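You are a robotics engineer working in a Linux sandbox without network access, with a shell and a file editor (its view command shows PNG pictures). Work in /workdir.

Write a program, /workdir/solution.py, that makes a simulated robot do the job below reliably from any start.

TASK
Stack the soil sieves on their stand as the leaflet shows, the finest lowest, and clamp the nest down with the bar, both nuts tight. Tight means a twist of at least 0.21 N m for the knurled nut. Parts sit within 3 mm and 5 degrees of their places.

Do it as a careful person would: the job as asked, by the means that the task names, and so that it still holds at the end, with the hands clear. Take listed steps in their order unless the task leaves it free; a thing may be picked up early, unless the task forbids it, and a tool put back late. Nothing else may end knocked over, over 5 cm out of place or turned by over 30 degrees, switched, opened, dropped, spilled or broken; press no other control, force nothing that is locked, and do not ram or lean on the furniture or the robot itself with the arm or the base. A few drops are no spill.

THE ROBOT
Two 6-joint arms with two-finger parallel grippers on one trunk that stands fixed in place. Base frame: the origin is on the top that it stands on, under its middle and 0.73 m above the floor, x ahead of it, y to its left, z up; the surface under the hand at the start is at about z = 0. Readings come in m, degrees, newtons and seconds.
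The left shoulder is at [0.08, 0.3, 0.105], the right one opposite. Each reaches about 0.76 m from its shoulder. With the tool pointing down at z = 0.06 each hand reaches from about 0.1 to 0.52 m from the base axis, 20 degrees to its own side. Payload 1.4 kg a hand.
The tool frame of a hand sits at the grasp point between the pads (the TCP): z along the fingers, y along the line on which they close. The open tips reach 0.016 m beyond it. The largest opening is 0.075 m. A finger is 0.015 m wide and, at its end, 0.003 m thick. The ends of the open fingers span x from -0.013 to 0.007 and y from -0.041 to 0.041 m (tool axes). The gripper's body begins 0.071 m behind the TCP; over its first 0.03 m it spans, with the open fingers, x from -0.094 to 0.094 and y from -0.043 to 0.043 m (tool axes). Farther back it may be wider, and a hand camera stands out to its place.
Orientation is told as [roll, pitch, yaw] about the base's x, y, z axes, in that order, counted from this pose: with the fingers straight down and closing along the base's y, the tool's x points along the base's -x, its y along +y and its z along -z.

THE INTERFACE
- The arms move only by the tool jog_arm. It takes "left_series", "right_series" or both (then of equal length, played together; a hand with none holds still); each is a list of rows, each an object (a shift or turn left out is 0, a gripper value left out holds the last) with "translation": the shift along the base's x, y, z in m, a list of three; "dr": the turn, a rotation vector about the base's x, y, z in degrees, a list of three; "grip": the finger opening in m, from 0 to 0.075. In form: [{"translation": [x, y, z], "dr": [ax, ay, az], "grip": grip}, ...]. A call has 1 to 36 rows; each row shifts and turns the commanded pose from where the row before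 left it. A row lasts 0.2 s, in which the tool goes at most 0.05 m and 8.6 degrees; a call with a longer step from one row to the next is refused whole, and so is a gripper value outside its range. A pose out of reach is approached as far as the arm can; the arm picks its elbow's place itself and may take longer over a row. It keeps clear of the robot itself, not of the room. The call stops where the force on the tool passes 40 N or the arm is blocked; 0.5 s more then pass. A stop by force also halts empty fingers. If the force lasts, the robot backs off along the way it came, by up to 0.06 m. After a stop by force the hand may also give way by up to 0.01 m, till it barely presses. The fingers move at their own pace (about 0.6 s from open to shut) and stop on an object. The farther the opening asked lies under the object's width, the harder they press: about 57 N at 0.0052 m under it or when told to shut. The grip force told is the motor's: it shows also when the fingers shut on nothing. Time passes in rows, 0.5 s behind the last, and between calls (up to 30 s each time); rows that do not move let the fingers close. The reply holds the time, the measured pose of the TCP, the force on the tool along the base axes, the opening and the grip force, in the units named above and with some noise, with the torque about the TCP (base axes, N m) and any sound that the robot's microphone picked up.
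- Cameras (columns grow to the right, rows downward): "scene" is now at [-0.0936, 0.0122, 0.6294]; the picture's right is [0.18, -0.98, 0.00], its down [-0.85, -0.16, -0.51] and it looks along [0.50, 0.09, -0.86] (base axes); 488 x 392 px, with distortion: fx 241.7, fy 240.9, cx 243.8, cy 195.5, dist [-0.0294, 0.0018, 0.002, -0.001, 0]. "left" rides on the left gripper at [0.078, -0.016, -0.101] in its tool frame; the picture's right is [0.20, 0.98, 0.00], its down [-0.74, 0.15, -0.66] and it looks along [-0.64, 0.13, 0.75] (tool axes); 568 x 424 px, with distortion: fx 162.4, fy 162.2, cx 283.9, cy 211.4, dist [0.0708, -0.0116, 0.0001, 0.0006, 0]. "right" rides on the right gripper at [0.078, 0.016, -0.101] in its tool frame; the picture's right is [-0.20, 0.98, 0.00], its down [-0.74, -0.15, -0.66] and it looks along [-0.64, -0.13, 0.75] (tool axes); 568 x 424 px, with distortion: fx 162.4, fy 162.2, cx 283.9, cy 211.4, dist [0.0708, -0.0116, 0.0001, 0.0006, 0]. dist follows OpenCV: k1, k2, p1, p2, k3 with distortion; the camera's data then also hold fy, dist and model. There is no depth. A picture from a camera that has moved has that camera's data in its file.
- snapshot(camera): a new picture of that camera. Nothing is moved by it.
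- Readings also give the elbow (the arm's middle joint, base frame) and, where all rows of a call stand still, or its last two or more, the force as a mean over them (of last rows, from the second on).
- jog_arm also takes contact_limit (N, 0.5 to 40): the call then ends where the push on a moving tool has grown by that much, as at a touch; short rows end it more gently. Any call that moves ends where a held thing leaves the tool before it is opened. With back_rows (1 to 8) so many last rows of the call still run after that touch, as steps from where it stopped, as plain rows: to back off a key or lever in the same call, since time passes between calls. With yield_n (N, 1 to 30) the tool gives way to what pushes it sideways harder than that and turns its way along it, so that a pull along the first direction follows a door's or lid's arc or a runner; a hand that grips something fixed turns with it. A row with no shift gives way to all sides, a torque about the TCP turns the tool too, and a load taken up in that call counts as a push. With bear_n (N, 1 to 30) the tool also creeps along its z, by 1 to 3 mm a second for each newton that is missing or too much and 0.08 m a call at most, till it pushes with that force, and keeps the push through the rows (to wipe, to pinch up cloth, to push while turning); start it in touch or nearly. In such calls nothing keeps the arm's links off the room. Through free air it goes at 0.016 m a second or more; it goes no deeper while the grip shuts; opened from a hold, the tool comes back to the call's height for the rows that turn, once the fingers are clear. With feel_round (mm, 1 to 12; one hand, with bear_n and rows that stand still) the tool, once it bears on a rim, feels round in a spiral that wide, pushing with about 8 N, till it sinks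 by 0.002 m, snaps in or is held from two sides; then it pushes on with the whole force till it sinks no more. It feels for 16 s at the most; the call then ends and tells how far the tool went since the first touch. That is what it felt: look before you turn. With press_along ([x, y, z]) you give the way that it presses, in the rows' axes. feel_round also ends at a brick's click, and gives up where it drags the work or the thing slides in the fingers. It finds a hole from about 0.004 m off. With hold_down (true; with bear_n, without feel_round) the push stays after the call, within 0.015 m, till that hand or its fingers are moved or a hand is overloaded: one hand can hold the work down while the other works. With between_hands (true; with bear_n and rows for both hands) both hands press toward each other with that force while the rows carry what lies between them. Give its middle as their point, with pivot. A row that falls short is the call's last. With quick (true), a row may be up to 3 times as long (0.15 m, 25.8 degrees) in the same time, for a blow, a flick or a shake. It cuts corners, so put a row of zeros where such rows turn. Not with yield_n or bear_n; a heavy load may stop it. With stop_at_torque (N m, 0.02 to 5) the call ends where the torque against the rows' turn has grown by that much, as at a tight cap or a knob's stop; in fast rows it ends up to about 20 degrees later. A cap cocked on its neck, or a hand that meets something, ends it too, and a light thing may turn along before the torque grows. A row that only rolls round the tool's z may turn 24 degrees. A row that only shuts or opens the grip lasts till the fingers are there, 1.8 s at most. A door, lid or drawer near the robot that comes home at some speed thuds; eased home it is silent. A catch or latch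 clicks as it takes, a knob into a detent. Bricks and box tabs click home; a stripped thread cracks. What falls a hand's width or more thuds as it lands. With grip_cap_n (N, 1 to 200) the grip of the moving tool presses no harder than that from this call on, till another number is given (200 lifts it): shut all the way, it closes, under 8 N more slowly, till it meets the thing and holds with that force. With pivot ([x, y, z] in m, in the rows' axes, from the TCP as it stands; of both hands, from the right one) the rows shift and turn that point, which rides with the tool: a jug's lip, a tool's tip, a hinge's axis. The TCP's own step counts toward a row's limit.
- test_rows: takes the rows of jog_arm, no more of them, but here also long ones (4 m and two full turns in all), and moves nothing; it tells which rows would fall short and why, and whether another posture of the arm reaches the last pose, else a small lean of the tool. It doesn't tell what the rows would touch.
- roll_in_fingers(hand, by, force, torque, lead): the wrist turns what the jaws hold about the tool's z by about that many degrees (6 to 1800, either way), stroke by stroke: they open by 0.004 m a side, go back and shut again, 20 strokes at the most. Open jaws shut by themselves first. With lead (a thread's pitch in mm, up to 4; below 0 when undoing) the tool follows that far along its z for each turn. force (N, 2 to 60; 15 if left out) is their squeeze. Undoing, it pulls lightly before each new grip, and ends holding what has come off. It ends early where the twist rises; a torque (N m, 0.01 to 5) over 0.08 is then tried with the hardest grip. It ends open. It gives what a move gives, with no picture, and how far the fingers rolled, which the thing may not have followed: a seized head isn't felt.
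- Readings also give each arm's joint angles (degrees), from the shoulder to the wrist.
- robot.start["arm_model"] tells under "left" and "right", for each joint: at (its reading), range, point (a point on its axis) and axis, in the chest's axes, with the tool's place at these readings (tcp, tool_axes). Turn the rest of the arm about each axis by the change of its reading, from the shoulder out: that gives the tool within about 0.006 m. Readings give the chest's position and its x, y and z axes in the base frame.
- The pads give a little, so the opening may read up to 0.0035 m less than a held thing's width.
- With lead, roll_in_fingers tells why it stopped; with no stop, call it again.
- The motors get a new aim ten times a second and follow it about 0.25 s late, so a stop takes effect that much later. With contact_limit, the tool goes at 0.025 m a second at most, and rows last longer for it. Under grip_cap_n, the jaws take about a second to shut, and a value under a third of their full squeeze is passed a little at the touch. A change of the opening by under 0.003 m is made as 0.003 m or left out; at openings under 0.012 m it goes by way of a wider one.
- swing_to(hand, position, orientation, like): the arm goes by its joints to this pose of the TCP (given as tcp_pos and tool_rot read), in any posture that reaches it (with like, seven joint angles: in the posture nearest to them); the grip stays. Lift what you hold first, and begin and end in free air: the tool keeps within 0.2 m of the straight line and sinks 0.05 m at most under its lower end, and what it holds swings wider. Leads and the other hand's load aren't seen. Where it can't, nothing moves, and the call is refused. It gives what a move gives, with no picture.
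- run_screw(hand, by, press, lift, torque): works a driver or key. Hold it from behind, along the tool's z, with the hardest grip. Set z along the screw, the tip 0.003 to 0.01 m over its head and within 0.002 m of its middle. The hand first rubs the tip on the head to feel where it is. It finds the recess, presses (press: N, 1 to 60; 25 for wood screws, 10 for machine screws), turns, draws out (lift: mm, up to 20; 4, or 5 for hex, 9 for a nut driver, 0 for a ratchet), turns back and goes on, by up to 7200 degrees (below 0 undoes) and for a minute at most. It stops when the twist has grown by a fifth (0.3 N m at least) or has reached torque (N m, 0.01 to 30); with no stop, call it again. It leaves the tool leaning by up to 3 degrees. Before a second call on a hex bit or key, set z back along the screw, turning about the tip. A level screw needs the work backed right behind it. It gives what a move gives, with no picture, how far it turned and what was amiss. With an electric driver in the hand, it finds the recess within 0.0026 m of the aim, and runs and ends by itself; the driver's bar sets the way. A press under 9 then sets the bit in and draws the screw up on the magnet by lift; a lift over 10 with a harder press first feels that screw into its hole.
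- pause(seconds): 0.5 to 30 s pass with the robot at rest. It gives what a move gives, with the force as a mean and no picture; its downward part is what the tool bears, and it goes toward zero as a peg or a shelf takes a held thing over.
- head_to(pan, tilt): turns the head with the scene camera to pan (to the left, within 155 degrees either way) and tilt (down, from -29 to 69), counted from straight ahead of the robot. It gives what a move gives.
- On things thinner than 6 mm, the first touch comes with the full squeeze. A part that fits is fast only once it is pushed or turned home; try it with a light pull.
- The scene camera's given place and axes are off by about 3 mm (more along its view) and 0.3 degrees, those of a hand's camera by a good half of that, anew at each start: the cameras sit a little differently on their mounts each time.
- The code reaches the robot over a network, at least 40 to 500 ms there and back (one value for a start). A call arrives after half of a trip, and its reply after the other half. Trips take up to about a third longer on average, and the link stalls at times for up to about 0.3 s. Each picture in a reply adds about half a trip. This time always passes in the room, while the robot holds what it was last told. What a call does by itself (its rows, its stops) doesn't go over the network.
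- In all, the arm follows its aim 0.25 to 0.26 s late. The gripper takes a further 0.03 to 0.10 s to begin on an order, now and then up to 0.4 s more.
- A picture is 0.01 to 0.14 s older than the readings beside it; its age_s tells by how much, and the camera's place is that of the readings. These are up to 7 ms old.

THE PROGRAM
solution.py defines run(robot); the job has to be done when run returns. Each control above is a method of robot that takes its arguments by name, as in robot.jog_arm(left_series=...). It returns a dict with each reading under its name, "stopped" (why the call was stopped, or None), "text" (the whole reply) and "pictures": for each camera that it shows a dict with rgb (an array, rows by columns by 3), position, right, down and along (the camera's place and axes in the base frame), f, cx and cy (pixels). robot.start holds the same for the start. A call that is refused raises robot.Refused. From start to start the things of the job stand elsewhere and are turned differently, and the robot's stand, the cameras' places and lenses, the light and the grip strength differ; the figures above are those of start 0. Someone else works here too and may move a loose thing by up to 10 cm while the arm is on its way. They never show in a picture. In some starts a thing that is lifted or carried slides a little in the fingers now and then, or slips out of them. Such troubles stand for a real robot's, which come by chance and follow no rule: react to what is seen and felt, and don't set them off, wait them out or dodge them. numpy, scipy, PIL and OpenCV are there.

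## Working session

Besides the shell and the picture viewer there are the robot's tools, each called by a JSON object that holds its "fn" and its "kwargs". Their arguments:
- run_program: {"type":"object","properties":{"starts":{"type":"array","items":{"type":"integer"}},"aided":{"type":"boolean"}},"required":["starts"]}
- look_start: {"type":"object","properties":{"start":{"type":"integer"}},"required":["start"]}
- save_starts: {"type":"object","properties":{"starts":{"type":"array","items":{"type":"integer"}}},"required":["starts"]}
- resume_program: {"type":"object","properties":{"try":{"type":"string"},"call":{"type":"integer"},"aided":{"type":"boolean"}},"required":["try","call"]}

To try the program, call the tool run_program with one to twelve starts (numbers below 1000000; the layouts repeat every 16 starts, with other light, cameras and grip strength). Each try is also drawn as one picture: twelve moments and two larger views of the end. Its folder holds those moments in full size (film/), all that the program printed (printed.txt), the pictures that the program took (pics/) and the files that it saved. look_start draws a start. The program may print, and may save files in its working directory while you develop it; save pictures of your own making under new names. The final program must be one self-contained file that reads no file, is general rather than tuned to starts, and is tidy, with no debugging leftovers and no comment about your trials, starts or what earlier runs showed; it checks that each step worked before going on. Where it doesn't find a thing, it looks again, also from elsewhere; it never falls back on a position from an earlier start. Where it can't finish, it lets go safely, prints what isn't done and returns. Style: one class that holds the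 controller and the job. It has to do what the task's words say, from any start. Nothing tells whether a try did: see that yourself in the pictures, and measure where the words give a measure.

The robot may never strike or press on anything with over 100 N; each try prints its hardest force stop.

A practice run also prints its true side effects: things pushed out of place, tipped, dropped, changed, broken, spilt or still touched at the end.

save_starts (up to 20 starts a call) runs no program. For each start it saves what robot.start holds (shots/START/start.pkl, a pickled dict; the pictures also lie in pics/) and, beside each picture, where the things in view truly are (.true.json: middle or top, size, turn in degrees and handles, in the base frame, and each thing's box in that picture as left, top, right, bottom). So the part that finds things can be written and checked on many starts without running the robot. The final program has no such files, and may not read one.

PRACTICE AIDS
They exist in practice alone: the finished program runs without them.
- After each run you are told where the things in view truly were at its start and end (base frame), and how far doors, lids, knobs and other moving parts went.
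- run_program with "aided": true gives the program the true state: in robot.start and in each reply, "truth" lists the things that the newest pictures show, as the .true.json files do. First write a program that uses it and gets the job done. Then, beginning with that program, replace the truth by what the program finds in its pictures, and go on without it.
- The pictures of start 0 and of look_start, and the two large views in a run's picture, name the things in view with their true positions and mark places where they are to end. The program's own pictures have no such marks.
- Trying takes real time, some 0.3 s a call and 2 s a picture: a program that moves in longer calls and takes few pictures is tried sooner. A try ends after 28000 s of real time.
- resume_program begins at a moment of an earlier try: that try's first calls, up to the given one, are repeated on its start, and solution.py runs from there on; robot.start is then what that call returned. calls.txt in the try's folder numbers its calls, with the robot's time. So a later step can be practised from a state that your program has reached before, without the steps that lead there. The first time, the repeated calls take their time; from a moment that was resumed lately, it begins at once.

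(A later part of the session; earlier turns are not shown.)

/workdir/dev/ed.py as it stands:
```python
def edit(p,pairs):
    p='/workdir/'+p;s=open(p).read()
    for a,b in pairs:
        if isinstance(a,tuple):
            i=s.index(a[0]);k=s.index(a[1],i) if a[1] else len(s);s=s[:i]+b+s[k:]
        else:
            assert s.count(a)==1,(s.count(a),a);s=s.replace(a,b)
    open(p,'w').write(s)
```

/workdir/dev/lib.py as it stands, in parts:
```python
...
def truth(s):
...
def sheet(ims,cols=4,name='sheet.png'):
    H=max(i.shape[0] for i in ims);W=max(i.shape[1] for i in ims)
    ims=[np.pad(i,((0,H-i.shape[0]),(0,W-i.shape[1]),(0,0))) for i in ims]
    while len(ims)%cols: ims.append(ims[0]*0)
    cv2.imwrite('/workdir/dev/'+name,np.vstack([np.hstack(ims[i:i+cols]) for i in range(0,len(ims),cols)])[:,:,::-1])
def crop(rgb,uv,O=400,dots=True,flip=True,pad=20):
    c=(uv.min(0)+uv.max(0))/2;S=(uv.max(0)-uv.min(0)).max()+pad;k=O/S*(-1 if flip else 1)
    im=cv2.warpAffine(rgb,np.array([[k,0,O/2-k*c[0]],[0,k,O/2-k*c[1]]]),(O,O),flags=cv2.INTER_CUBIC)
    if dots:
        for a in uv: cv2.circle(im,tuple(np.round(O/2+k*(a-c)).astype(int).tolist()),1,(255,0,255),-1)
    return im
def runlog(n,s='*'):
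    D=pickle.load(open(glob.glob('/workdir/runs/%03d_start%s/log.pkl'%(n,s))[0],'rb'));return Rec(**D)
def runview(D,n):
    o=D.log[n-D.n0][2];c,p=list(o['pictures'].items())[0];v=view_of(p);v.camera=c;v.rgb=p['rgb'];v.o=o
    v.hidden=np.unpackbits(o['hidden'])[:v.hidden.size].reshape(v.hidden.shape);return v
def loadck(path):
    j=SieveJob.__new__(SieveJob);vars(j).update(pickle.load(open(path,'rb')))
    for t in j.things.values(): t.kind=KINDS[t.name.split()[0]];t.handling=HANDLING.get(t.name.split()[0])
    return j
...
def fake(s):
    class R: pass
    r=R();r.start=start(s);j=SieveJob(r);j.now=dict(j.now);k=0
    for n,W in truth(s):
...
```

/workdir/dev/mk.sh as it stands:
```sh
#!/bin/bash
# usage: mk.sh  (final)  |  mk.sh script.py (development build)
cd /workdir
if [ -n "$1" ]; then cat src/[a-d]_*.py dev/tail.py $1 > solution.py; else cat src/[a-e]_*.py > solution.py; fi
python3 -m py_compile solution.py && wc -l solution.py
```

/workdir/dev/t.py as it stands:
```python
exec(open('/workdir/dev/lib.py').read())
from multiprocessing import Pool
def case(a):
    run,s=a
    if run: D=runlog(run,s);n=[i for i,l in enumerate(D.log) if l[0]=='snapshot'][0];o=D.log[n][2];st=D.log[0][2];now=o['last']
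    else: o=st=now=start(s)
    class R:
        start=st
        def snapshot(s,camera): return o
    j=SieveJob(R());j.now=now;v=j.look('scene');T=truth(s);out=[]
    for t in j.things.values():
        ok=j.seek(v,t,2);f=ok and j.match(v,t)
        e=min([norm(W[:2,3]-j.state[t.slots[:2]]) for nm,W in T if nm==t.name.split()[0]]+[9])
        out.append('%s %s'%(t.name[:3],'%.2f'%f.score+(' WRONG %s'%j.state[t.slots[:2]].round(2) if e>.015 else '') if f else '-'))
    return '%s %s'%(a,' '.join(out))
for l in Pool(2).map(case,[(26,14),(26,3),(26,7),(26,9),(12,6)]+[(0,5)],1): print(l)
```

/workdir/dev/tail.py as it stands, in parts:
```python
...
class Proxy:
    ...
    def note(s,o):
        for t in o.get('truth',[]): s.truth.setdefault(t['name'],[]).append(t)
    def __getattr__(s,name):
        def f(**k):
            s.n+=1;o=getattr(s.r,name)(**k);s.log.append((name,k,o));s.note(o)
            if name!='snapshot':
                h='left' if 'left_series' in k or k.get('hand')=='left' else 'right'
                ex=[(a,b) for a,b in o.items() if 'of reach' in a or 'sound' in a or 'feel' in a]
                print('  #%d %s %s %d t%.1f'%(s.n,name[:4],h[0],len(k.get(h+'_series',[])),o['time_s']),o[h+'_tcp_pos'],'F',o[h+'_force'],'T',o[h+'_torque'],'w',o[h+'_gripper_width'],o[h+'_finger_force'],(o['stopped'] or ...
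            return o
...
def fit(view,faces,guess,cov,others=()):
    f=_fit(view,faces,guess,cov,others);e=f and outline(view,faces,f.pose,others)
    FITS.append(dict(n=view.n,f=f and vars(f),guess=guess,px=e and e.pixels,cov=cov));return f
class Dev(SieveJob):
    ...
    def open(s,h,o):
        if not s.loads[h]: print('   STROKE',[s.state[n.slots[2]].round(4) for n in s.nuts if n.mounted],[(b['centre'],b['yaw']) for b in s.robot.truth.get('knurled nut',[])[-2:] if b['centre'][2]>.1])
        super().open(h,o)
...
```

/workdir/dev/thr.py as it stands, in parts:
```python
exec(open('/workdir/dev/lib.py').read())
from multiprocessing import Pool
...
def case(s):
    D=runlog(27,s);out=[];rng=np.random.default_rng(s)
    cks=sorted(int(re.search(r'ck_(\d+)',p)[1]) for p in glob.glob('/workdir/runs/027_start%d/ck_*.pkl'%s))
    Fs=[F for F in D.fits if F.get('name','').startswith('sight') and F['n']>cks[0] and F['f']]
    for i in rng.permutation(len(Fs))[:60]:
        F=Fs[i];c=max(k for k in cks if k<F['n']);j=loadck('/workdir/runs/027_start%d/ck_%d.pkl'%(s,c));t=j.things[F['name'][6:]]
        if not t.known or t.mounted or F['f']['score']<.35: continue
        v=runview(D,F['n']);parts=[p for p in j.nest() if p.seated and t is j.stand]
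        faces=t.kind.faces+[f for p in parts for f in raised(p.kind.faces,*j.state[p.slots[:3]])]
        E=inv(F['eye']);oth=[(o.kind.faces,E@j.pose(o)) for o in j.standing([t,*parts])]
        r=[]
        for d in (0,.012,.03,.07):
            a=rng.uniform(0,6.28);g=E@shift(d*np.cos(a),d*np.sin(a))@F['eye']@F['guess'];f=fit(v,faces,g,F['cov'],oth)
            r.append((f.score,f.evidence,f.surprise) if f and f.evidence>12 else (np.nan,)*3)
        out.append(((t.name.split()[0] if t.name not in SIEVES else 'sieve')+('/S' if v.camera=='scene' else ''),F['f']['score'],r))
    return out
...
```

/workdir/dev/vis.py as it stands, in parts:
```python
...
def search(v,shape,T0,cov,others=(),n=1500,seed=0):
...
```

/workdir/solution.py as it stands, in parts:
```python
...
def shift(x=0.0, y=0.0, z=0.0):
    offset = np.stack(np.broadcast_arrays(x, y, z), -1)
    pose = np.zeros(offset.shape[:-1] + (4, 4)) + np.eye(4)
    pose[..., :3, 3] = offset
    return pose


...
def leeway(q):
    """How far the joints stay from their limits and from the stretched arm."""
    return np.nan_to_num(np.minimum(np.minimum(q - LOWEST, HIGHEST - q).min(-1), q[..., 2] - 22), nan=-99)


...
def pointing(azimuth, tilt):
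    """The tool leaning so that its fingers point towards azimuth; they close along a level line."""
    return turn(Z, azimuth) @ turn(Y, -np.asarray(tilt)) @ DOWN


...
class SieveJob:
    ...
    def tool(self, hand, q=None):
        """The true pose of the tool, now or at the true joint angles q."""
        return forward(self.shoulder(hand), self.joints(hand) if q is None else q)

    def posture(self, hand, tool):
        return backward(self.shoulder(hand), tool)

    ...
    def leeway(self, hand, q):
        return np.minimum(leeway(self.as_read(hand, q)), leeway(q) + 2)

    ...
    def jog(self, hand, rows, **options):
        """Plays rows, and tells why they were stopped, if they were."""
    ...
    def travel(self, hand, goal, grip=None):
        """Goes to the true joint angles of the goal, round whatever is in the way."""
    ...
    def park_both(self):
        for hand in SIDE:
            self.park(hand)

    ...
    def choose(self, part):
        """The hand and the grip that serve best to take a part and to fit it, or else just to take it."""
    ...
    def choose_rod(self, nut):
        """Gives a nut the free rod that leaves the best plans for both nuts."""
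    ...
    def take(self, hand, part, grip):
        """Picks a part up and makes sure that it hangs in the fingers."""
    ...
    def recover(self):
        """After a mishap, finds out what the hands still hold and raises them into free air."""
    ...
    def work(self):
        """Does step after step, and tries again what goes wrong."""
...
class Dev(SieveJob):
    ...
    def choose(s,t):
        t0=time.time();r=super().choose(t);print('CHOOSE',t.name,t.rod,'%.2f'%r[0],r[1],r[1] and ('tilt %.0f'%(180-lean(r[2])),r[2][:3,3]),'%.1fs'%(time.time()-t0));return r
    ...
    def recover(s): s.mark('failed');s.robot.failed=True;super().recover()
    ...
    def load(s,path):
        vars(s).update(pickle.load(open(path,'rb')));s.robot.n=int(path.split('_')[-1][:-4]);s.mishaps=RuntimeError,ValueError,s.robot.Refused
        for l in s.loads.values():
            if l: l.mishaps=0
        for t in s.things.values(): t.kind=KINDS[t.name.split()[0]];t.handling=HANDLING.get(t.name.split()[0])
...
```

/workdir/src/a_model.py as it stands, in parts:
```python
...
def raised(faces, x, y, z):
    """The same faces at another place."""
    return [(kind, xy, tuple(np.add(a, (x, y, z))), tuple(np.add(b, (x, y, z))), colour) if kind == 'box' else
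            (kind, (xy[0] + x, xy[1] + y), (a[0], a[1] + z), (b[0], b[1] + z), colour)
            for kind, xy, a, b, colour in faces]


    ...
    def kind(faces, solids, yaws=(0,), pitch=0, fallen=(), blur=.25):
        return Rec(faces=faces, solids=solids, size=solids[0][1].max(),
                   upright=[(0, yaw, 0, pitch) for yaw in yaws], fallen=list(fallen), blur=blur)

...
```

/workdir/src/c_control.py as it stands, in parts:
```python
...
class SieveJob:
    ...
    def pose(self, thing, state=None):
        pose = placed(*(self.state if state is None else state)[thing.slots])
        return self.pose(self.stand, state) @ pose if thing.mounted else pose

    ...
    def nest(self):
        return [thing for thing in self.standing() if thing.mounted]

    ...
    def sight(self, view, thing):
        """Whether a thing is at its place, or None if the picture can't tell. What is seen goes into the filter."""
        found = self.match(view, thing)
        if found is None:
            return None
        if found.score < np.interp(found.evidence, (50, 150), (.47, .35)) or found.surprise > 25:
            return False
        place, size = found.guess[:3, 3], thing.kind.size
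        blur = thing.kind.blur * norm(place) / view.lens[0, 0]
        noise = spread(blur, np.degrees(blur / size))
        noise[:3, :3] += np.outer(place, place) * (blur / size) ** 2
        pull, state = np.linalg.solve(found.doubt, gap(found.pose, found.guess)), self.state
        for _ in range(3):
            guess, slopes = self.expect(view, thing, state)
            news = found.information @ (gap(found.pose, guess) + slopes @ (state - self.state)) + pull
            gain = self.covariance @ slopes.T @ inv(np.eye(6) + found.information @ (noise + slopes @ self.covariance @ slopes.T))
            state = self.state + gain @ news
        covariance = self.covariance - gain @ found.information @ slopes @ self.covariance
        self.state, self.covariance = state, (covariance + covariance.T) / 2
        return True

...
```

```bash
cd /workdir; python3 - <<'EOF'
exec(open('/workdir/dev/ed.py').read())
edit('dev/tail.py',[("s.n+=1;o=getattr(s.r,name)(**k);s.log.append((name,k,o));s.note(o)","o=getattr(s.r,name)(**k);s.n+=1;s.log.append((name,k,o));s.note(o)")])
edit('dev/t.py',[("        start=st\n","        start=st;Refused=KeyError\n")])
edit('dev/lib.py',[("    class R: pass\n","    class R: Refused=KeyError\n")])
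edit('dev/thr.py',[("[32,35,","[33,35,")])
EOF
OMP_NUM_THREADS=1 python3 dev/thr.py 2>&1 | grep -v Warn | tail -20; OMP_NUM_THREADS=1 python3 dev/t.py
```

```text
bar        n 10 old 0.60 true [0.66 0.71 0.88] ev 136 wrong max [0.97 0.85 0.44] accepted [10  6  1  4]
bar/S      n  4 old 0.86 true [0.88 0.88 0.88] ev 64 wrong max [0.4  0.24 0.07] accepted [4 0 0 0]
leaflet    n  2 old 0.96 true [0.97 0.97 0.97] ev 87 wrong max [0.98 0.98 0.24] accepted [2 2 2 0]
lid        n 10 old 0.76 true [0.82 0.83 0.85] ev 163 wrong max [0.88 0.16 0.14] accepted [10  3  0  0]
lid/S      n 17 old 0.91 true [0.92 0.93 0.95] ev 67 wrong max [0.47 0.07 0.1 ] accepted [17  0  0  0]
nut        n 16 old 0.78 true [0.82 0.84 0.94] ev 54 wrong max [0.94 0.87 0.38] accepted [16  5  1  0]
nut/S      n  2 old 0.94 true [0.95 0.95 0.95] ev 22 wrong max [0.31 0.04 0.  ] accepted [2 0 0 0]
pan        n  8 old 0.67 true [0.7  0.72 0.75] ev 239 wrong max [0.77 0.21 0.27] accepted [8 3 0 0]
sieve      n 47 old 0.53 true [0.56 0.63 0.72] ev 280 wrong max [0.84 0.33 0.21] accepted [47 19  0  0]
sieve/S    n 38 old 0.65 true [0.68 0.73 0.83] ev 109 wrong max [0.79 0.13 0.13] accepted [38  0  0  0]
stand      n217 old 0.41 true [0.26 0.29 0.54] ev 534 wrong max [0.8  0.33 0.23] accepted [182   1   0   0]
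stand/S    n 38 old 0.70 true [0.72 0.75 0.79] ev 303 wrong max [0.84 0.78 0.23] accepted [38  5  1  0]
(26, 14) lea 0.90 sta 0.86 pac 0.62 lid 0.94 blu 0.86 gre 0.86 yel 0.70 red 0.88 pan 0.56 nut 0.77 nut 0.92 bar 0.86
(26, 3) lea 0.91 sta 0.85 pac 0.61 lid 0.95 blu 0.90 gre 0.79 yel 0.66 red 0.87 pan 0.66 nut 0.97 nut 0.95 bar 0.95
(26, 7) lea 0.92 sta 0.85 pac 0.65 WRONG [ 0.65 -0.31] lid 0.92 blu 0.85 gre 0.77 yel 0.64 red 0.83 pan 0.64 nut 0.83 nut 0.62 bar 0.81
(26, 9) lea 0.88 sta 0.88 pac 0.59 lid 0.95 blu 0.87 gre 0.82 yel 0.68 red 0.88 pan 0.70 nut 0.91 nut 0.88 bar 0.87
(12, 6) lea 0.91 sta 0.85 pac 0.61 lid 0.93 blu 0.87 gre 0.83 yel 0.64 red 0.83 pan 0.63 nut 0.87 nut 0.81 bar 0.91
(0, 5) lea 0.87 sta 0.84 pac - lid 0.92 blu - gre 0.72 yel 0.62 red 0.80 pan - nut - nut - bar -
```

```bash
cd /workdir; python3 - <<'EOF'
exec(open('/workdir/dev/ed.py').read())
edit('dev/thr.py',[("        r=[]\n","        r=[];oth+=[(j.things[G['name'][6:]].kind.faces,G['f']['pose']) for G in D.fits if G['n']==F['n'] and G.get('name','').startswith('watch') and G['f']]\n"),
("if f and f.evidence>12 else","if f and f.evidence>12 and (d==0 or norm(f.pose[:3,3]-F['f']['pose'][:3,3])>.006) else"),
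("[:60]","[:110]"),("(0,.012,.03,.07)","(0,.015,.03,.07)")])
EOF
OMP_NUM_THREADS=1 python3 dev/thr.py 2>&1 | grep -v Warn | tail -20
```

```text
bar        n 20 old 0.60 true [0.65 0.71 0.86] ev 157 wrong max [0.64 0.58 0.44] accepted [20  3  2  4]
bar/S      n  5 old 0.86 true [0.88 0.88 0.88] ev 64 wrong max [0.21 0.24 0.35] accepted [5 0 0 0]
leaflet    n  3 old 0.92 true [0.93 0.93 0.97] ev 72 wrong max [0.94 0.98 0.9 ] accepted [3 1 3 1]
lid        n 24 old 0.70 true [0.77 0.82 0.85] ev 163 wrong max [0.44 0.16 0.15] accepted [24  1  0  0]
lid/S      n 31 old 0.91 true [0.92 0.93 0.94] ev 67 wrong max [0.19 0.08 0.12] accepted [31  0  0  0]
nut        n 25 old 0.78 true [0.82 0.86 0.94] ev 54 wrong max [0.55 0.36 0.38] accepted [25  0  0  0]
nut/S      n  3 old 0.91 true [0.92 0.93 0.95] ev 22 wrong max [0.29 0.05 0.  ] accepted [3 0 0 0]
pan        n 21 old 0.63 true [0.69 0.7  0.75] ev 232 wrong max [0.56 0.21 0.27] accepted [21  2  0  0]
sieve      n 79 old 0.53 true [0.56 0.64 0.73] ev 285 wrong max [0.6  0.38 0.21] accepted [79  2  0  0]
sieve/S    n 58 old 0.65 true [0.68 0.69 0.83] ev 109 wrong max [0.49 0.13 0.13] accepted [58  0  0  0]
stand      n415 old 0.41 true [0.36 0.5  0.66] ev 380 wrong max [0.55 0.56 0.34] accepted [414  12   4   0]
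stand/S    n 73 old 0.69 true [0.72 0.74 0.78] ev 292 wrong max [0.77 0.41 0.38] accepted [73  4  2  0]
```

```bash
cd /workdir; cat > /tmp/low.py <<'EOF'
exec(open('/workdir/dev/lib.py').read())
from multiprocessing import Pool
import re
def case(s):
    D=runlog(27,s);out=[]
    cks=sorted(int(re.search(r'ck_(\d+)',p)[1]) for p in glob.glob('/workdir/runs/027_start%d/ck_*.pkl'%s))
    Fs=sorted([F for F in D.fits if F.get('name','')=='sight stand' and F['n']>cks[0] and F['f'] and F['f']['score']>.3],key=lambda F:F['f']['score'])
    for F in Fs[:12]:
        c=max(k for k in cks if k<F['n']);j=loadck('/workdir/runs/027_start%d/ck_%d.pkl'%(s,c));t=j.stand
        v=runview(D,F['n']);parts=[p for p in j.nest() if p.seated]
        faces=t.kind.faces+[f for p in parts for f in raised(p.kind.faces,*j.state[p.slots[:3]])]
        E=inv(F['eye']);oth=[(G_.kind.faces,G['f']['pose']) for G in D.fits if G['n']==F['n'] and G['f'] and 'name' in G and not (G_:=j.things[G['name'][6:]]).seated and G_ is not t]
        f=fit(v,faces,F['guess'],F['cov'],oth);out.append((round(f.score,2),round(F['f']['score'],2),s,F['n'],len(parts),len(oth),int(f.evidence),int(F['f']['evidence'])))
    return sorted(out)[:2]
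for r in Pool(2).map(case,[33,34,35,36,37,38,39,40,42,46,47],1): print([tuple(map(float,x)) for x in r])
EOF
OMP_NUM_THREADS=1 python3 /tmp/low.py 2>&1 | sed 's/\.0,/,/g' | tail -12
```

```text
[(0.55, 0.48, 33, 472, 9, 0, 307, 295.0), (0.58, 0.49, 33, 353, 8, 1, 225, 216.0)]
[(0.5, 0.51, 34, 357, 8, 1, 166, 177.0), (0.52, 0.47, 34, 186, 5, 1, 490, 488.0)]
[(0.57, 0.5, 35, 534, 9, 0, 301, 314.0), (0.57, 0.52, 35, 188, 5, 1, 451, 451.0)]
[(0.54, 0.48, 36, 365, 8, 1, 335, 339.0), (0.54, 0.49, 36, 160, 4, 1, 304, 316.0)]
[(0.59, 0.51, 37, 474, 9, 0, 337, 337.0), (0.6, 0.53, 37, 469, 9, 0, 340, 340.0)]
[(0.48, 0.44, 38, 275, 6, 1, 198, 190.0), (0.48, 0.45, 38, 251, 6, 1, 195, 188.0)]
[(0.46, 0.44, 39, 209, 6, 1, 220, 201.0), (0.46, 0.44, 39, 227, 6, 1, 210, 186.0)]
[(0.59, 0.49, 40, 185, 5, 1, 269, 293.0), (0.59, 0.53, 40, 182, 5, 1, 417, 421.0)]
[(0.52, 0.43, 42, 354, 8, 1, 244, 244.0), (0.52, 0.43, 42, 354, 8, 1, 244, 244.0)]
[(0.45, 0.43, 46, 223, 6, 1, 204, 200.0), (0.46, 0.41, 46, 213, 6, 1, 202, 196.0)]
[(0.5, 0.44, 47, 333, 8, 1, 217, 217.0), (0.51, 0.45, 47, 333, 8, 1, 217, 217.0)]
```

```bash
cd /workdir; python3 - <<'EOF'
exec(open('/workdir/dev/ed.py').read())
edit('src/c_control.py',[("if found.score < np.interp(found.evidence, (50, 150), (.47, .35)) or found.surprise > 25:","if found.score < (.36 if thing is self.stand and self.nest() else .47) or found.surprise > 25:")])
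exec(open('/workdir/dev/lib.py').read())
print([(n,W[:2,3].round(3)) for n,W in truth(7) if n=='packet'])
EOF
grep -n "MARK" runs/027_start33/out.txt | grep -v stroke | cut -c1-60 | head -14; grep -n CHOOSE runs/027_start33/out.txt | tail -4
```

```text
[('packet', array([ 0.64, -0.3 ]))]
85:== MARK find the parts 26 real 306 [([0.384, -0.078, 0.09
137:== MARK fit the pan 55 real 363 [([0.384, -0.078, 0.096]
183:== MARK fit the blue 81 real 418 [([0.384, -0.078, 0.096
239:== MARK fit the green 112 real 486 [([0.384, -0.078, 0.0
282:== MARK fit the yellow 136 real 538 [([0.384, -0.078, 0.
325:== MARK fit the red 160 real 588 [([0.384, -0.078, 0.096
369:== MARK fit the lid 186 real 634 [([0.384, -0.078, 0.096
428:== MARK fit the bar 220 real 703 [([0.384, -0.078, 0.096
473:== MARK put on nut 1 245 real 769 [([0.384, -0.078, 0.09
631:== MARK run down nut 1 333 real 1089 [([0.385, -0.078, 0
671:== MARK put on nut 2 358 real 1143 [([0.385, -0.078, 0.0
892:== MARK run down nut 2 481 real 1587 [([0.385, -0.078, 0
933:== MARK tighten nut 1 504 real 1672 [([0.385, -0.078, 0.
965:== MARK tighten nut 2 522 real 1709 [([0.385, -0.078, 0.
434:CHOOSE nut 1 1 2.56 right ('tilt 36', array([-0.005 ,  0.    ,  0.0195])) 0.8s
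435:CHOOSE nut 2 -1 2.60 right ('tilt 28', array([-0.005 ,  0.    ,  0.0195])) 0.4s
436:CHOOSE nut 1 -1 2.60 right ('tilt 28', array([-0.005 ,  0.    ,  0.0195])) 0.4s
635:CHOOSE nut 2 1 2.56 right ('tilt 36', array([-0.005 ,  0.    ,  0.0195])) 0.3s
```

```bash
cd /workdir; tail -3 runs/025_start6/solution.py; cat > dev/s2.py <<'EOF'
def dump(j,part,tilt,height,xy=None):
    j.park_both()
    if part in j.nuts: j.choose_rod(part)
    _,hand,grip=j.choose(part);j.take(hand,part,grip);T=j.tool(hand)
    x,y=xy or T[:2,3]
    q=j.posture(hand,shift(x,y,height)@pointing(np.arange(0,360,10),tilt));q=q[np.argmax(np.minimum(j.leeway(hand,q),20)-abs(q[:,5])/50)]
    j.travel(hand,q);j.jog(hand,[{'grip':.06},{},{},{},{}]);j.jog(hand,[{'grip':0}]);j.recover()
def script(j,p):
    j.load('/workdir/runs/027_start33/ck_220.pkl');j.now=p.start
    dump(j,j.nuts[0],-26,.04)
    j.until='run down nut 1';j.work()
EOF
dev/mk.sh dev/s2.py
```

```text
        r=[b['centre'][2] for b in p.truth['knurled nut'][-2:] if b['centre'][2]>.1][-1]-.201
        j.mark('nut')
        if why: print(j.now['text']);break
1594 solution.py
```

{"fn": "resume_program", "kwargs": {"try": "027_start33", "call": 220, "aided": true}}

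```text
start 33: the program ran to its end; ended at 700 s after 166 calls; force stops 0; side effects: none; picture: runs/030_start33/film.png
truly, at the start (base frame, m): sieve stand middle [0.384, -0.078, 0.096], turned 99.0 degrees; sieve pan middle [0.43, -0.332, 0.015], turned -105.0 degrees; blue sieve middle [0.465, 0.389, 0.018], turned 46.0 degrees; green sieve middle [0.245, -0.514, 0.018], turned 92.0 degrees; yellow sieve middle [0.473, 0.174, 0.018], turned -111.0 degrees; red sieve middle [0.246, -0.3, 0.018], turned 92.0 degrees; sieve lid middle [0.124, -0.074, 0.017], turned -95.0 degrees; clamp bar middle [0.21, 0.127, 0.008], turned -177.0 degrees; knurled nut middle [0.414, -0.539, 0.01], turned 101.0 degrees; knurled nut middle [0.45, -0.453, 0.01], turned 92.0 degrees; sieve leaflet middle [0.619, -0.144, 0.133], turned -91.0 degrees; soil bag packet middle [0.64, -0.6, 0.025], turned -86.0 degrees
truly, at the end (base frame, m): sieve stand middle [0.384, -0.078, 0.096], turned 99.0 degrees; sieve pan middle [0.383, -0.078, 0.033], turned -13.0 degrees; blue sieve middle [0.384, -0.078, 0.059], turned -22.0 degrees; green sieve middle [0.384, -0.078, 0.087], turned -140.0 degrees; yellow sieve middle [0.385, -0.078, 0.115], turned -149.0 degrees; red sieve middle [0.385, -0.078, 0.143], turned 142.0 degrees; sieve lid middle [0.385, -0.078, 0.169], turned -134.0 degrees; clamp bar middle [0.385, -0.077, 0.172], turned 99.0 degrees; knurled nut middle [0.396, -0.155, 0.197], turned -4.0 degrees; knurled nut middle [0.45, -0.453, 0.01], turned 92.0 degrees; sieve leaflet middle [0.619, -0.144, 0.133], turned -91.0 degrees
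real 357 s, 386 calls
```

```bash
cd /workdir; grep -n "MARK\|CHOOSE\|seek\|Could\|SEAT\|watch\|Trace\|Error\|ALL" runs/030_start33/out.txt | sed 's/ALL.*(.knurle., \(\[[^]]*\], [0-9]*\)), (.knurle., \(\[[^]]*\], [0-9]*\)).*/NUTS \1 \2/' | cut -c1-150 | head -60
```

```text
3:CHOOSE nut 1 -1 3.64 right ('tilt 28', array([-0.005 ,  0.    ,  0.0195])) 0.4s
4:CHOOSE nut 2 1 3.60 right ('tilt 36', array([-0.005 ,  0.    ,  0.0195])) 0.3s
5:CHOOSE nut 1 1 3.60 right ('tilt 36', array([-0.005 ,  0.    ,  0.0195])) 0.3s
6:CHOOSE nut 2 -1 3.64 right ('tilt 28', array([-0.005 ,  0.    ,  0.0195])) 0.4s
7:CHOOSE nut 1 -1 3.64 right ('tilt 28', array([-0.005 ,  0.    ,  0.0195])) 0.4s
19:  @231 r watch nut 1 True sc 0.99 ev 29 su 0.4 d [ 0.3  0.4 -0.3 -0.1  0.1  0.3] [ 5.  -0.3 18. ] lean 0.3
24:   NUTS [0.55, -0.426, 0.016], 90 [0.45, -0.453, 0.01], 0
25:== MARK failed 235 real 26 [([0.384, -0.078, 0.096], 0)]
30:== MARK next put on nut 1 238 real 29 [([0.384, -0.078, 0.096], 0)]
37:  seek @243 nut 1 True ['0.58', '0.09', '0.15', '0.09', '0.14', '0.57', '0.17', '0.14', '0.15', '0.17', '0.91', '0.04', '0.25', '0.33', '0.00', '0.
40:CHOOSE nut 1 -1 -7.83 right ('tilt 120', array([-0.0053,  0.    ,  0.0082])) 0.2s
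41:CHOOSE nut 2 1 3.60 right ('tilt 36', array([-0.005 ,  0.    ,  0.0195])) 0.3s
42:CHOOSE nut 1 1 -7.83 right ('tilt 120', array([-0.0053,  0.    ,  0.0082])) 0.2s
43:CHOOSE nut 2 -1 3.64 right ('tilt 28', array([-0.005 ,  0.    ,  0.0195])) 0.4s
44:CHOOSE nut 1 1 -7.83 right ('tilt 120', array([-0.0053,  0.    ,  0.0082])) 0.2s
59:  @256 r watch nut 1 True sc 0.88 ev 31 su 0.7 d [-0.7  0.5  0.3 -0.1  0.1 -0.1] [10.4 -0.5 -0.5] lean 89.3
62:  @258 r watch nut 1 True sc 0.87 ev 32 su 0.1 d [-0.  -0.  -0.2 -0.3  0.   0. ] [10.4 -0.5 -0.5] lean 90.1
68:  seek @263 nut 1 True ['0.69', '0.69', '0.65', '0.71', '0.59', '0.83', '0.89', '0.72']
72:CHOOSE nut 1 -1 1.05 right ('tilt 44', array([-0.0059,  0.    ,  0.017 ])) 0.5s
73:CHOOSE nut 2 1 3.60 right ('tilt 36', array([-0.005 ,  0.    ,  0.0195])) 0.3s
74:CHOOSE nut 1 1 1.05 right ('tilt 44', array([-0.0059,  0.    ,  0.017 ])) 0.5s
75:CHOOSE nut 2 -1 3.64 right ('tilt 28', array([-0.005 ,  0.    ,  0.0195])) 0.4s
76:CHOOSE nut 1 1 1.05 right ('tilt 44', array([-0.0059,  0.    ,  0.017 ])) 0.5s
83:  seek @269 nut 1 True ['0.54', '0.01', '0.23', '0.00', '0.21', '0.24', '0.00', '0.10', '0.54', '0.01', '0.14', '0.00', '0.09', '0.16', '0.00', '0.
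84:Could not put on nut 1 yet: the nut 1 was not where it had been.
85:   NUTS [0.379, -0.402, 0.016], 90 [0.45, -0.453, 0.01], 0
86:== MARK failed 270 real 119 [([0.384, -0.078, 0.096], 0)]
91:CHOOSE nut 1 -1 -8.53 right ('tilt 140', array([-0.0034,  0.    , -0.0003])) 1.1s
92:CHOOSE nut 2 1 3.60 right ('tilt 36', array([-0.005 ,  0.    ,  0.0195])) 0.3s
93:CHOOSE nut 1 1 -8.53 right ('tilt 140', array([-0.0034,  0.    , -0.0003])) 1.1s
94:CHOOSE nut 2 -1 3.64 right ('tilt 28', array([-0.005 ,  0.    ,  0.0195])) 0.3s
95:CHOOSE nut 1 1 -8.53 right ('tilt 140', array([-0.0034,  0.    , -0.0003])) 1.1s
100:  seek @275 nut 1 True ['0.56', '0.00', '0.80', '0.80', '0.10', '0.00', '0.50', '0.00', '0.82', '0.63', '0.12', '0.21', '0.89', '0.00', '0.86', '0
101:Could not put on nut 1 yet: the nut 1 was not where it had been.
102:   NUTS [0.379, -0.402, 0.016], 90 [0.45, -0.453, 0.01], 0
103:== MARK failed 276 real 138 [([0.384, -0.078, 0.096], 0)]
108:CHOOSE nut 1 -1 -7.77 right ('tilt 88', array([-0.007 ,  0.    ,  0.0117])) 0.3s
109:CHOOSE nut 2 1 3.60 right ('tilt 36', array([-0.005 ,  0.    ,  0.0195])) 0.3s
110:CHOOSE nut 1 1 -7.77 right ('tilt 88', array([-0.007 ,  0.    ,  0.0117])) 0.3s
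111:CHOOSE nut 2 -1 3.64 right ('tilt 28', array([-0.005 ,  0.    ,  0.0195])) 0.4s
112:CHOOSE nut 1 1 -7.77 right ('tilt 88', array([-0.007 ,  0.    ,  0.0117])) 0.3s
124:  @289 r watch nut 1 True sc 0.88 ev 31 su 0.3 d [-0.3  0.5 -0.  -0.1  0.  -0.1] [10.6 -0.4  6.7] lean 91.2
127:  @291 r watch nut 1 True sc 0.85 ev 31 su 0.0 d [-0.   0.  -0.1 -0.1  0.   0. ] [10.6 -0.4  6.7] lean 90.2
133:  seek @296 nut 1 True ['0.58', '0.00', '0.01', '0.20', '0.00', '0.00', '0.67', '0.00', '0.00', '0.00', '0.00', '0.00', '0.75', '0.00', '0.01', '0
138:CHOOSE nut 1 -1 -7.76 right ('tilt 84', array([0.0068, 0.    , 0.0152])) 0.3s
139:CHOOSE nut 2 1 3.60 right ('tilt 36', array([-0.005 ,  0.    ,  0.0195])) 0.3s
140:CHOOSE nut 1 1 -7.76 right ('tilt 84', array([0.0068, 0.    , 0.0152])) 0.3s
141:CHOOSE nut 2 -1 3.64 right ('tilt 28', array([-0.005 ,  0.    ,  0.0195])) 0.4s
142:CHOOSE nut 1 1 -7.76 right ('tilt 84', array([0.0068, 0.    , 0.0152])) 0.3s
155:  @310 r watch nut 1 True sc 0.69 ev 28 su 0.1 d [ 0.1 -0.2  0.1  0.1 -0.1  0.1] [-14.9  -0.7   7.4] lean 87.4
158:  @312 r watch nut 1 True sc 0.69 ev 28 su 0.0 d [ 0.  -0.   0.1  0.1 -0.  -0. ] [-14.9  -0.7   7.4] lean 90.3
165:  seek @317 nut 1 True ['0.72', '0.00', '0.00', '0.04', '0.70', '0.00', '0.00', '0.70', '0.67', '0.60', '0.00', '0.00', '0.03', '0.53', '0.73']
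169:CHOOSE nut 1 -1 3.64 right ('tilt 28', array([-0.005 ,  0.    ,  0.0195])) 0.4s
170:CHOOSE nut 2 1 3.60 right ('tilt 36', array([-0.005 ,  0.    ,  0.0195])) 0.4s
171:CHOOSE nut 1 1 3.60 right ('tilt 36', array([-0.005 ,  0.    ,  0.0195])) 0.3s
172:CHOOSE nut 2 -1 3.64 right ('tilt 28', array([-0.005 ,  0.    ,  0.0195])) 0.4s
173:CHOOSE nut 1 -1 3.64 right ('tilt 28', array([-0.005 ,  0.    ,  0.0195])) 0.4s
186:  @330 r watch nut 1 True sc 0.76 ev 31 su 3.5 d [  1.3   6.2   1.9 -29.8   4.6   4. ] [ 0.  -0.2 17.1] lean 27.0
189:  @332 r watch nut 1 True sc 0.77 ev 31 su 0.0 d [ 0.   0.   0.  -0.1  0.   0. ] [ 0.  -0.2 17.1] lean 0.5
196:  seek @337 nut 1 True ['0.83', '0.97', '0.83']
```

```bash
cd /workdir; cat > dev/nutshow.py <<'EOF'
exec(open('/workdir/dev/lib.py').read())
D=runlog(int(sys.argv[1]));ims=[]
for n in map(int,sys.argv[2:]):
    v=runview(D,n);Fs=[F for F in D.fits if F['n']==n and F.get('px') is not None and 'nut' in F.get('name','')]
    F=Fs[-1];im=crop(v.rgb,F['px'],250,False,pad=24);ims.append((255*(im/255.)**.55).astype(np.uint8));ims.append(crop(v.rgb,F['px'],250,True,pad=24));cv2.putText(ims[-1],str(n),(5,20),0,.7,(255,255,255),2)
sheet(ims,6)
EOF
python3 dev/nutshow.py 30 243 249 253 256 263 269 275 296 310 317 324 330; grep -n "sight nut 1" runs/030_start33/out.txt | sed -n 5,24p | sed 's/d \[[^]]*\]//' | cut -c1-140
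```

```text
48:  @247 r sight nut 1 True sc 0.89 ev 55 su 0.4  [0.5439, -0.4174, 0.0162, 315.4664, -0.0643, 89.6902]
54:  @251 r sight nut 1 True sc 0.90 ev 60 su 1.6  [0.5445, -0.4171, 0.0158, 315.3751, 0.5954, 89.486]
56:  @253 r sight nut 1 True sc 0.88 ev 66 su 1.1  [0.5441, -0.4169, 0.016, 315.1806, 0.4593, 89.3524]
67:  @263 r sight nut 1 True sc 0.72 ev 54 su 3.2  [0.3874, -0.41, 0.0152, 113.4452, -0.1607, 76.9977]
81:  @269 r sight nut 1 False sc 0.25 ev 54 su 2.2  [0.3874, -0.4101, 0.0152, 113.4473, -0.1609, 76.9975]
82:  @269 r sight nut 1 True sc 0.55 ev 47 su 0.2  [0.386, -0.4011, 0.0202, 0.0, -2.6475, 181.5528]
98:  @275 r sight nut 1 False sc 0.45 ev 53 su 3.0  [0.386, -0.4012, 0.0202, 0.0, -2.6492, 181.5525]
99:  @275 r sight nut 1 True sc 0.74 ev 71 su 0.4  [0.3693, -0.3953, 0.0163, 343.1071, 0.087, 92.8142]
115:  @281 r sight nut 1 True sc 0.93 ev 55 su 0.7  [0.3694, -0.3961, 0.0165, 343.0397, 0.0885, 92.2451]
118:  @283 r sight nut 1 True sc 0.92 ev 57 su 0.2  [0.3699, -0.3962, 0.0169, 343.1074, 0.0027, 91.862]
120:  @285 r sight nut 1 True sc 0.90 ev 65 su 0.3  [0.3699, -0.3961, 0.017, 343.217, -0.1737, 91.5931]
132:  @296 r sight nut 1 True sc 0.74 ev 52 su 0.8  [0.2582, -0.3355, 0.0158, 168.499, 0.1008, 87.9961]
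137:  @298 s sight nut 1 True sc 0.66 ev 23 su 0.2  [0.2581, -0.3356, 0.016, 168.4506, 0.0915, 87.8185]
146:  @301 r sight nut 1 True sc 0.76 ev 52 su 0.4  [0.2583, -0.3357, 0.0157, 168.3921, 0.1617, 86.9592]
148:  @303 r sight nut 1 True sc 0.74 ev 52 su 0.3  [0.2584, -0.3357, 0.0156, 168.2362, 0.2382, 86.8663]
150:  @305 r sight nut 1 True sc 0.80 ev 59 su 0.7  [0.2586, -0.3358, 0.0158, 168.0505, 0.3034, 87.199]
164:  @317 r sight nut 1 True sc 0.73 ev 49 su 2.2  [0.416, -0.3881, 0.0003, 0.0, -4.305, 10.8147]
176:  @321 r sight nut 1 True sc 0.71 ev 52 su 5.0  [0.416, -0.3886, 0.0012, 0.0, -5.4663, 7.9692]
179:  @323 r sight nut 1 True sc 0.59 ev 55 su 3.3  [0.4162, -0.3882, 0.0017, 0.0, -6.3606, 6.7692]
181:  @325 r sight nut 1 True sc 0.56 ev 63 su 1.1  [0.4164, -0.3881, 0.0015, 0.0, -6.5998, 6.1087]Traceback (most recent call last):
  File "/workdir/dev/nutshow.py", line 4, in <module>
    v=runview(D,n);Fs=[F for F in D.fits if F['n']==n and F.get('px') is not None and 'nut' in F.get('name','')]
  File "<string>", line 45, in runview
IndexError: list index out of range
```

View /workdir/dev/sheet.png

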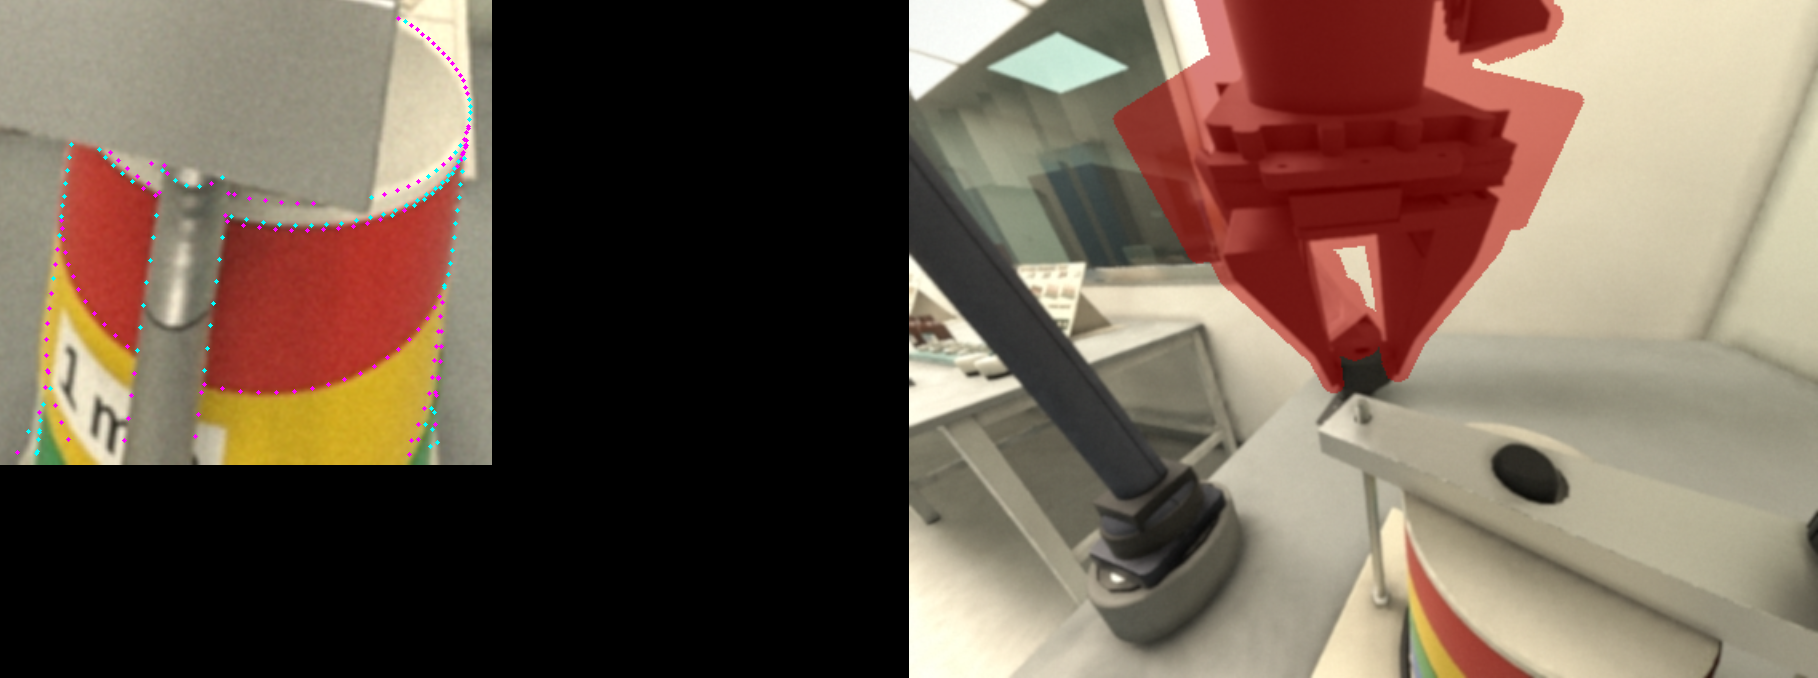

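```bash
cd /workdir; python3 dev/nutshow.py 30 243 247 253 256 263 269 275 296 310 317 323 330
```

```text
(no output)
```

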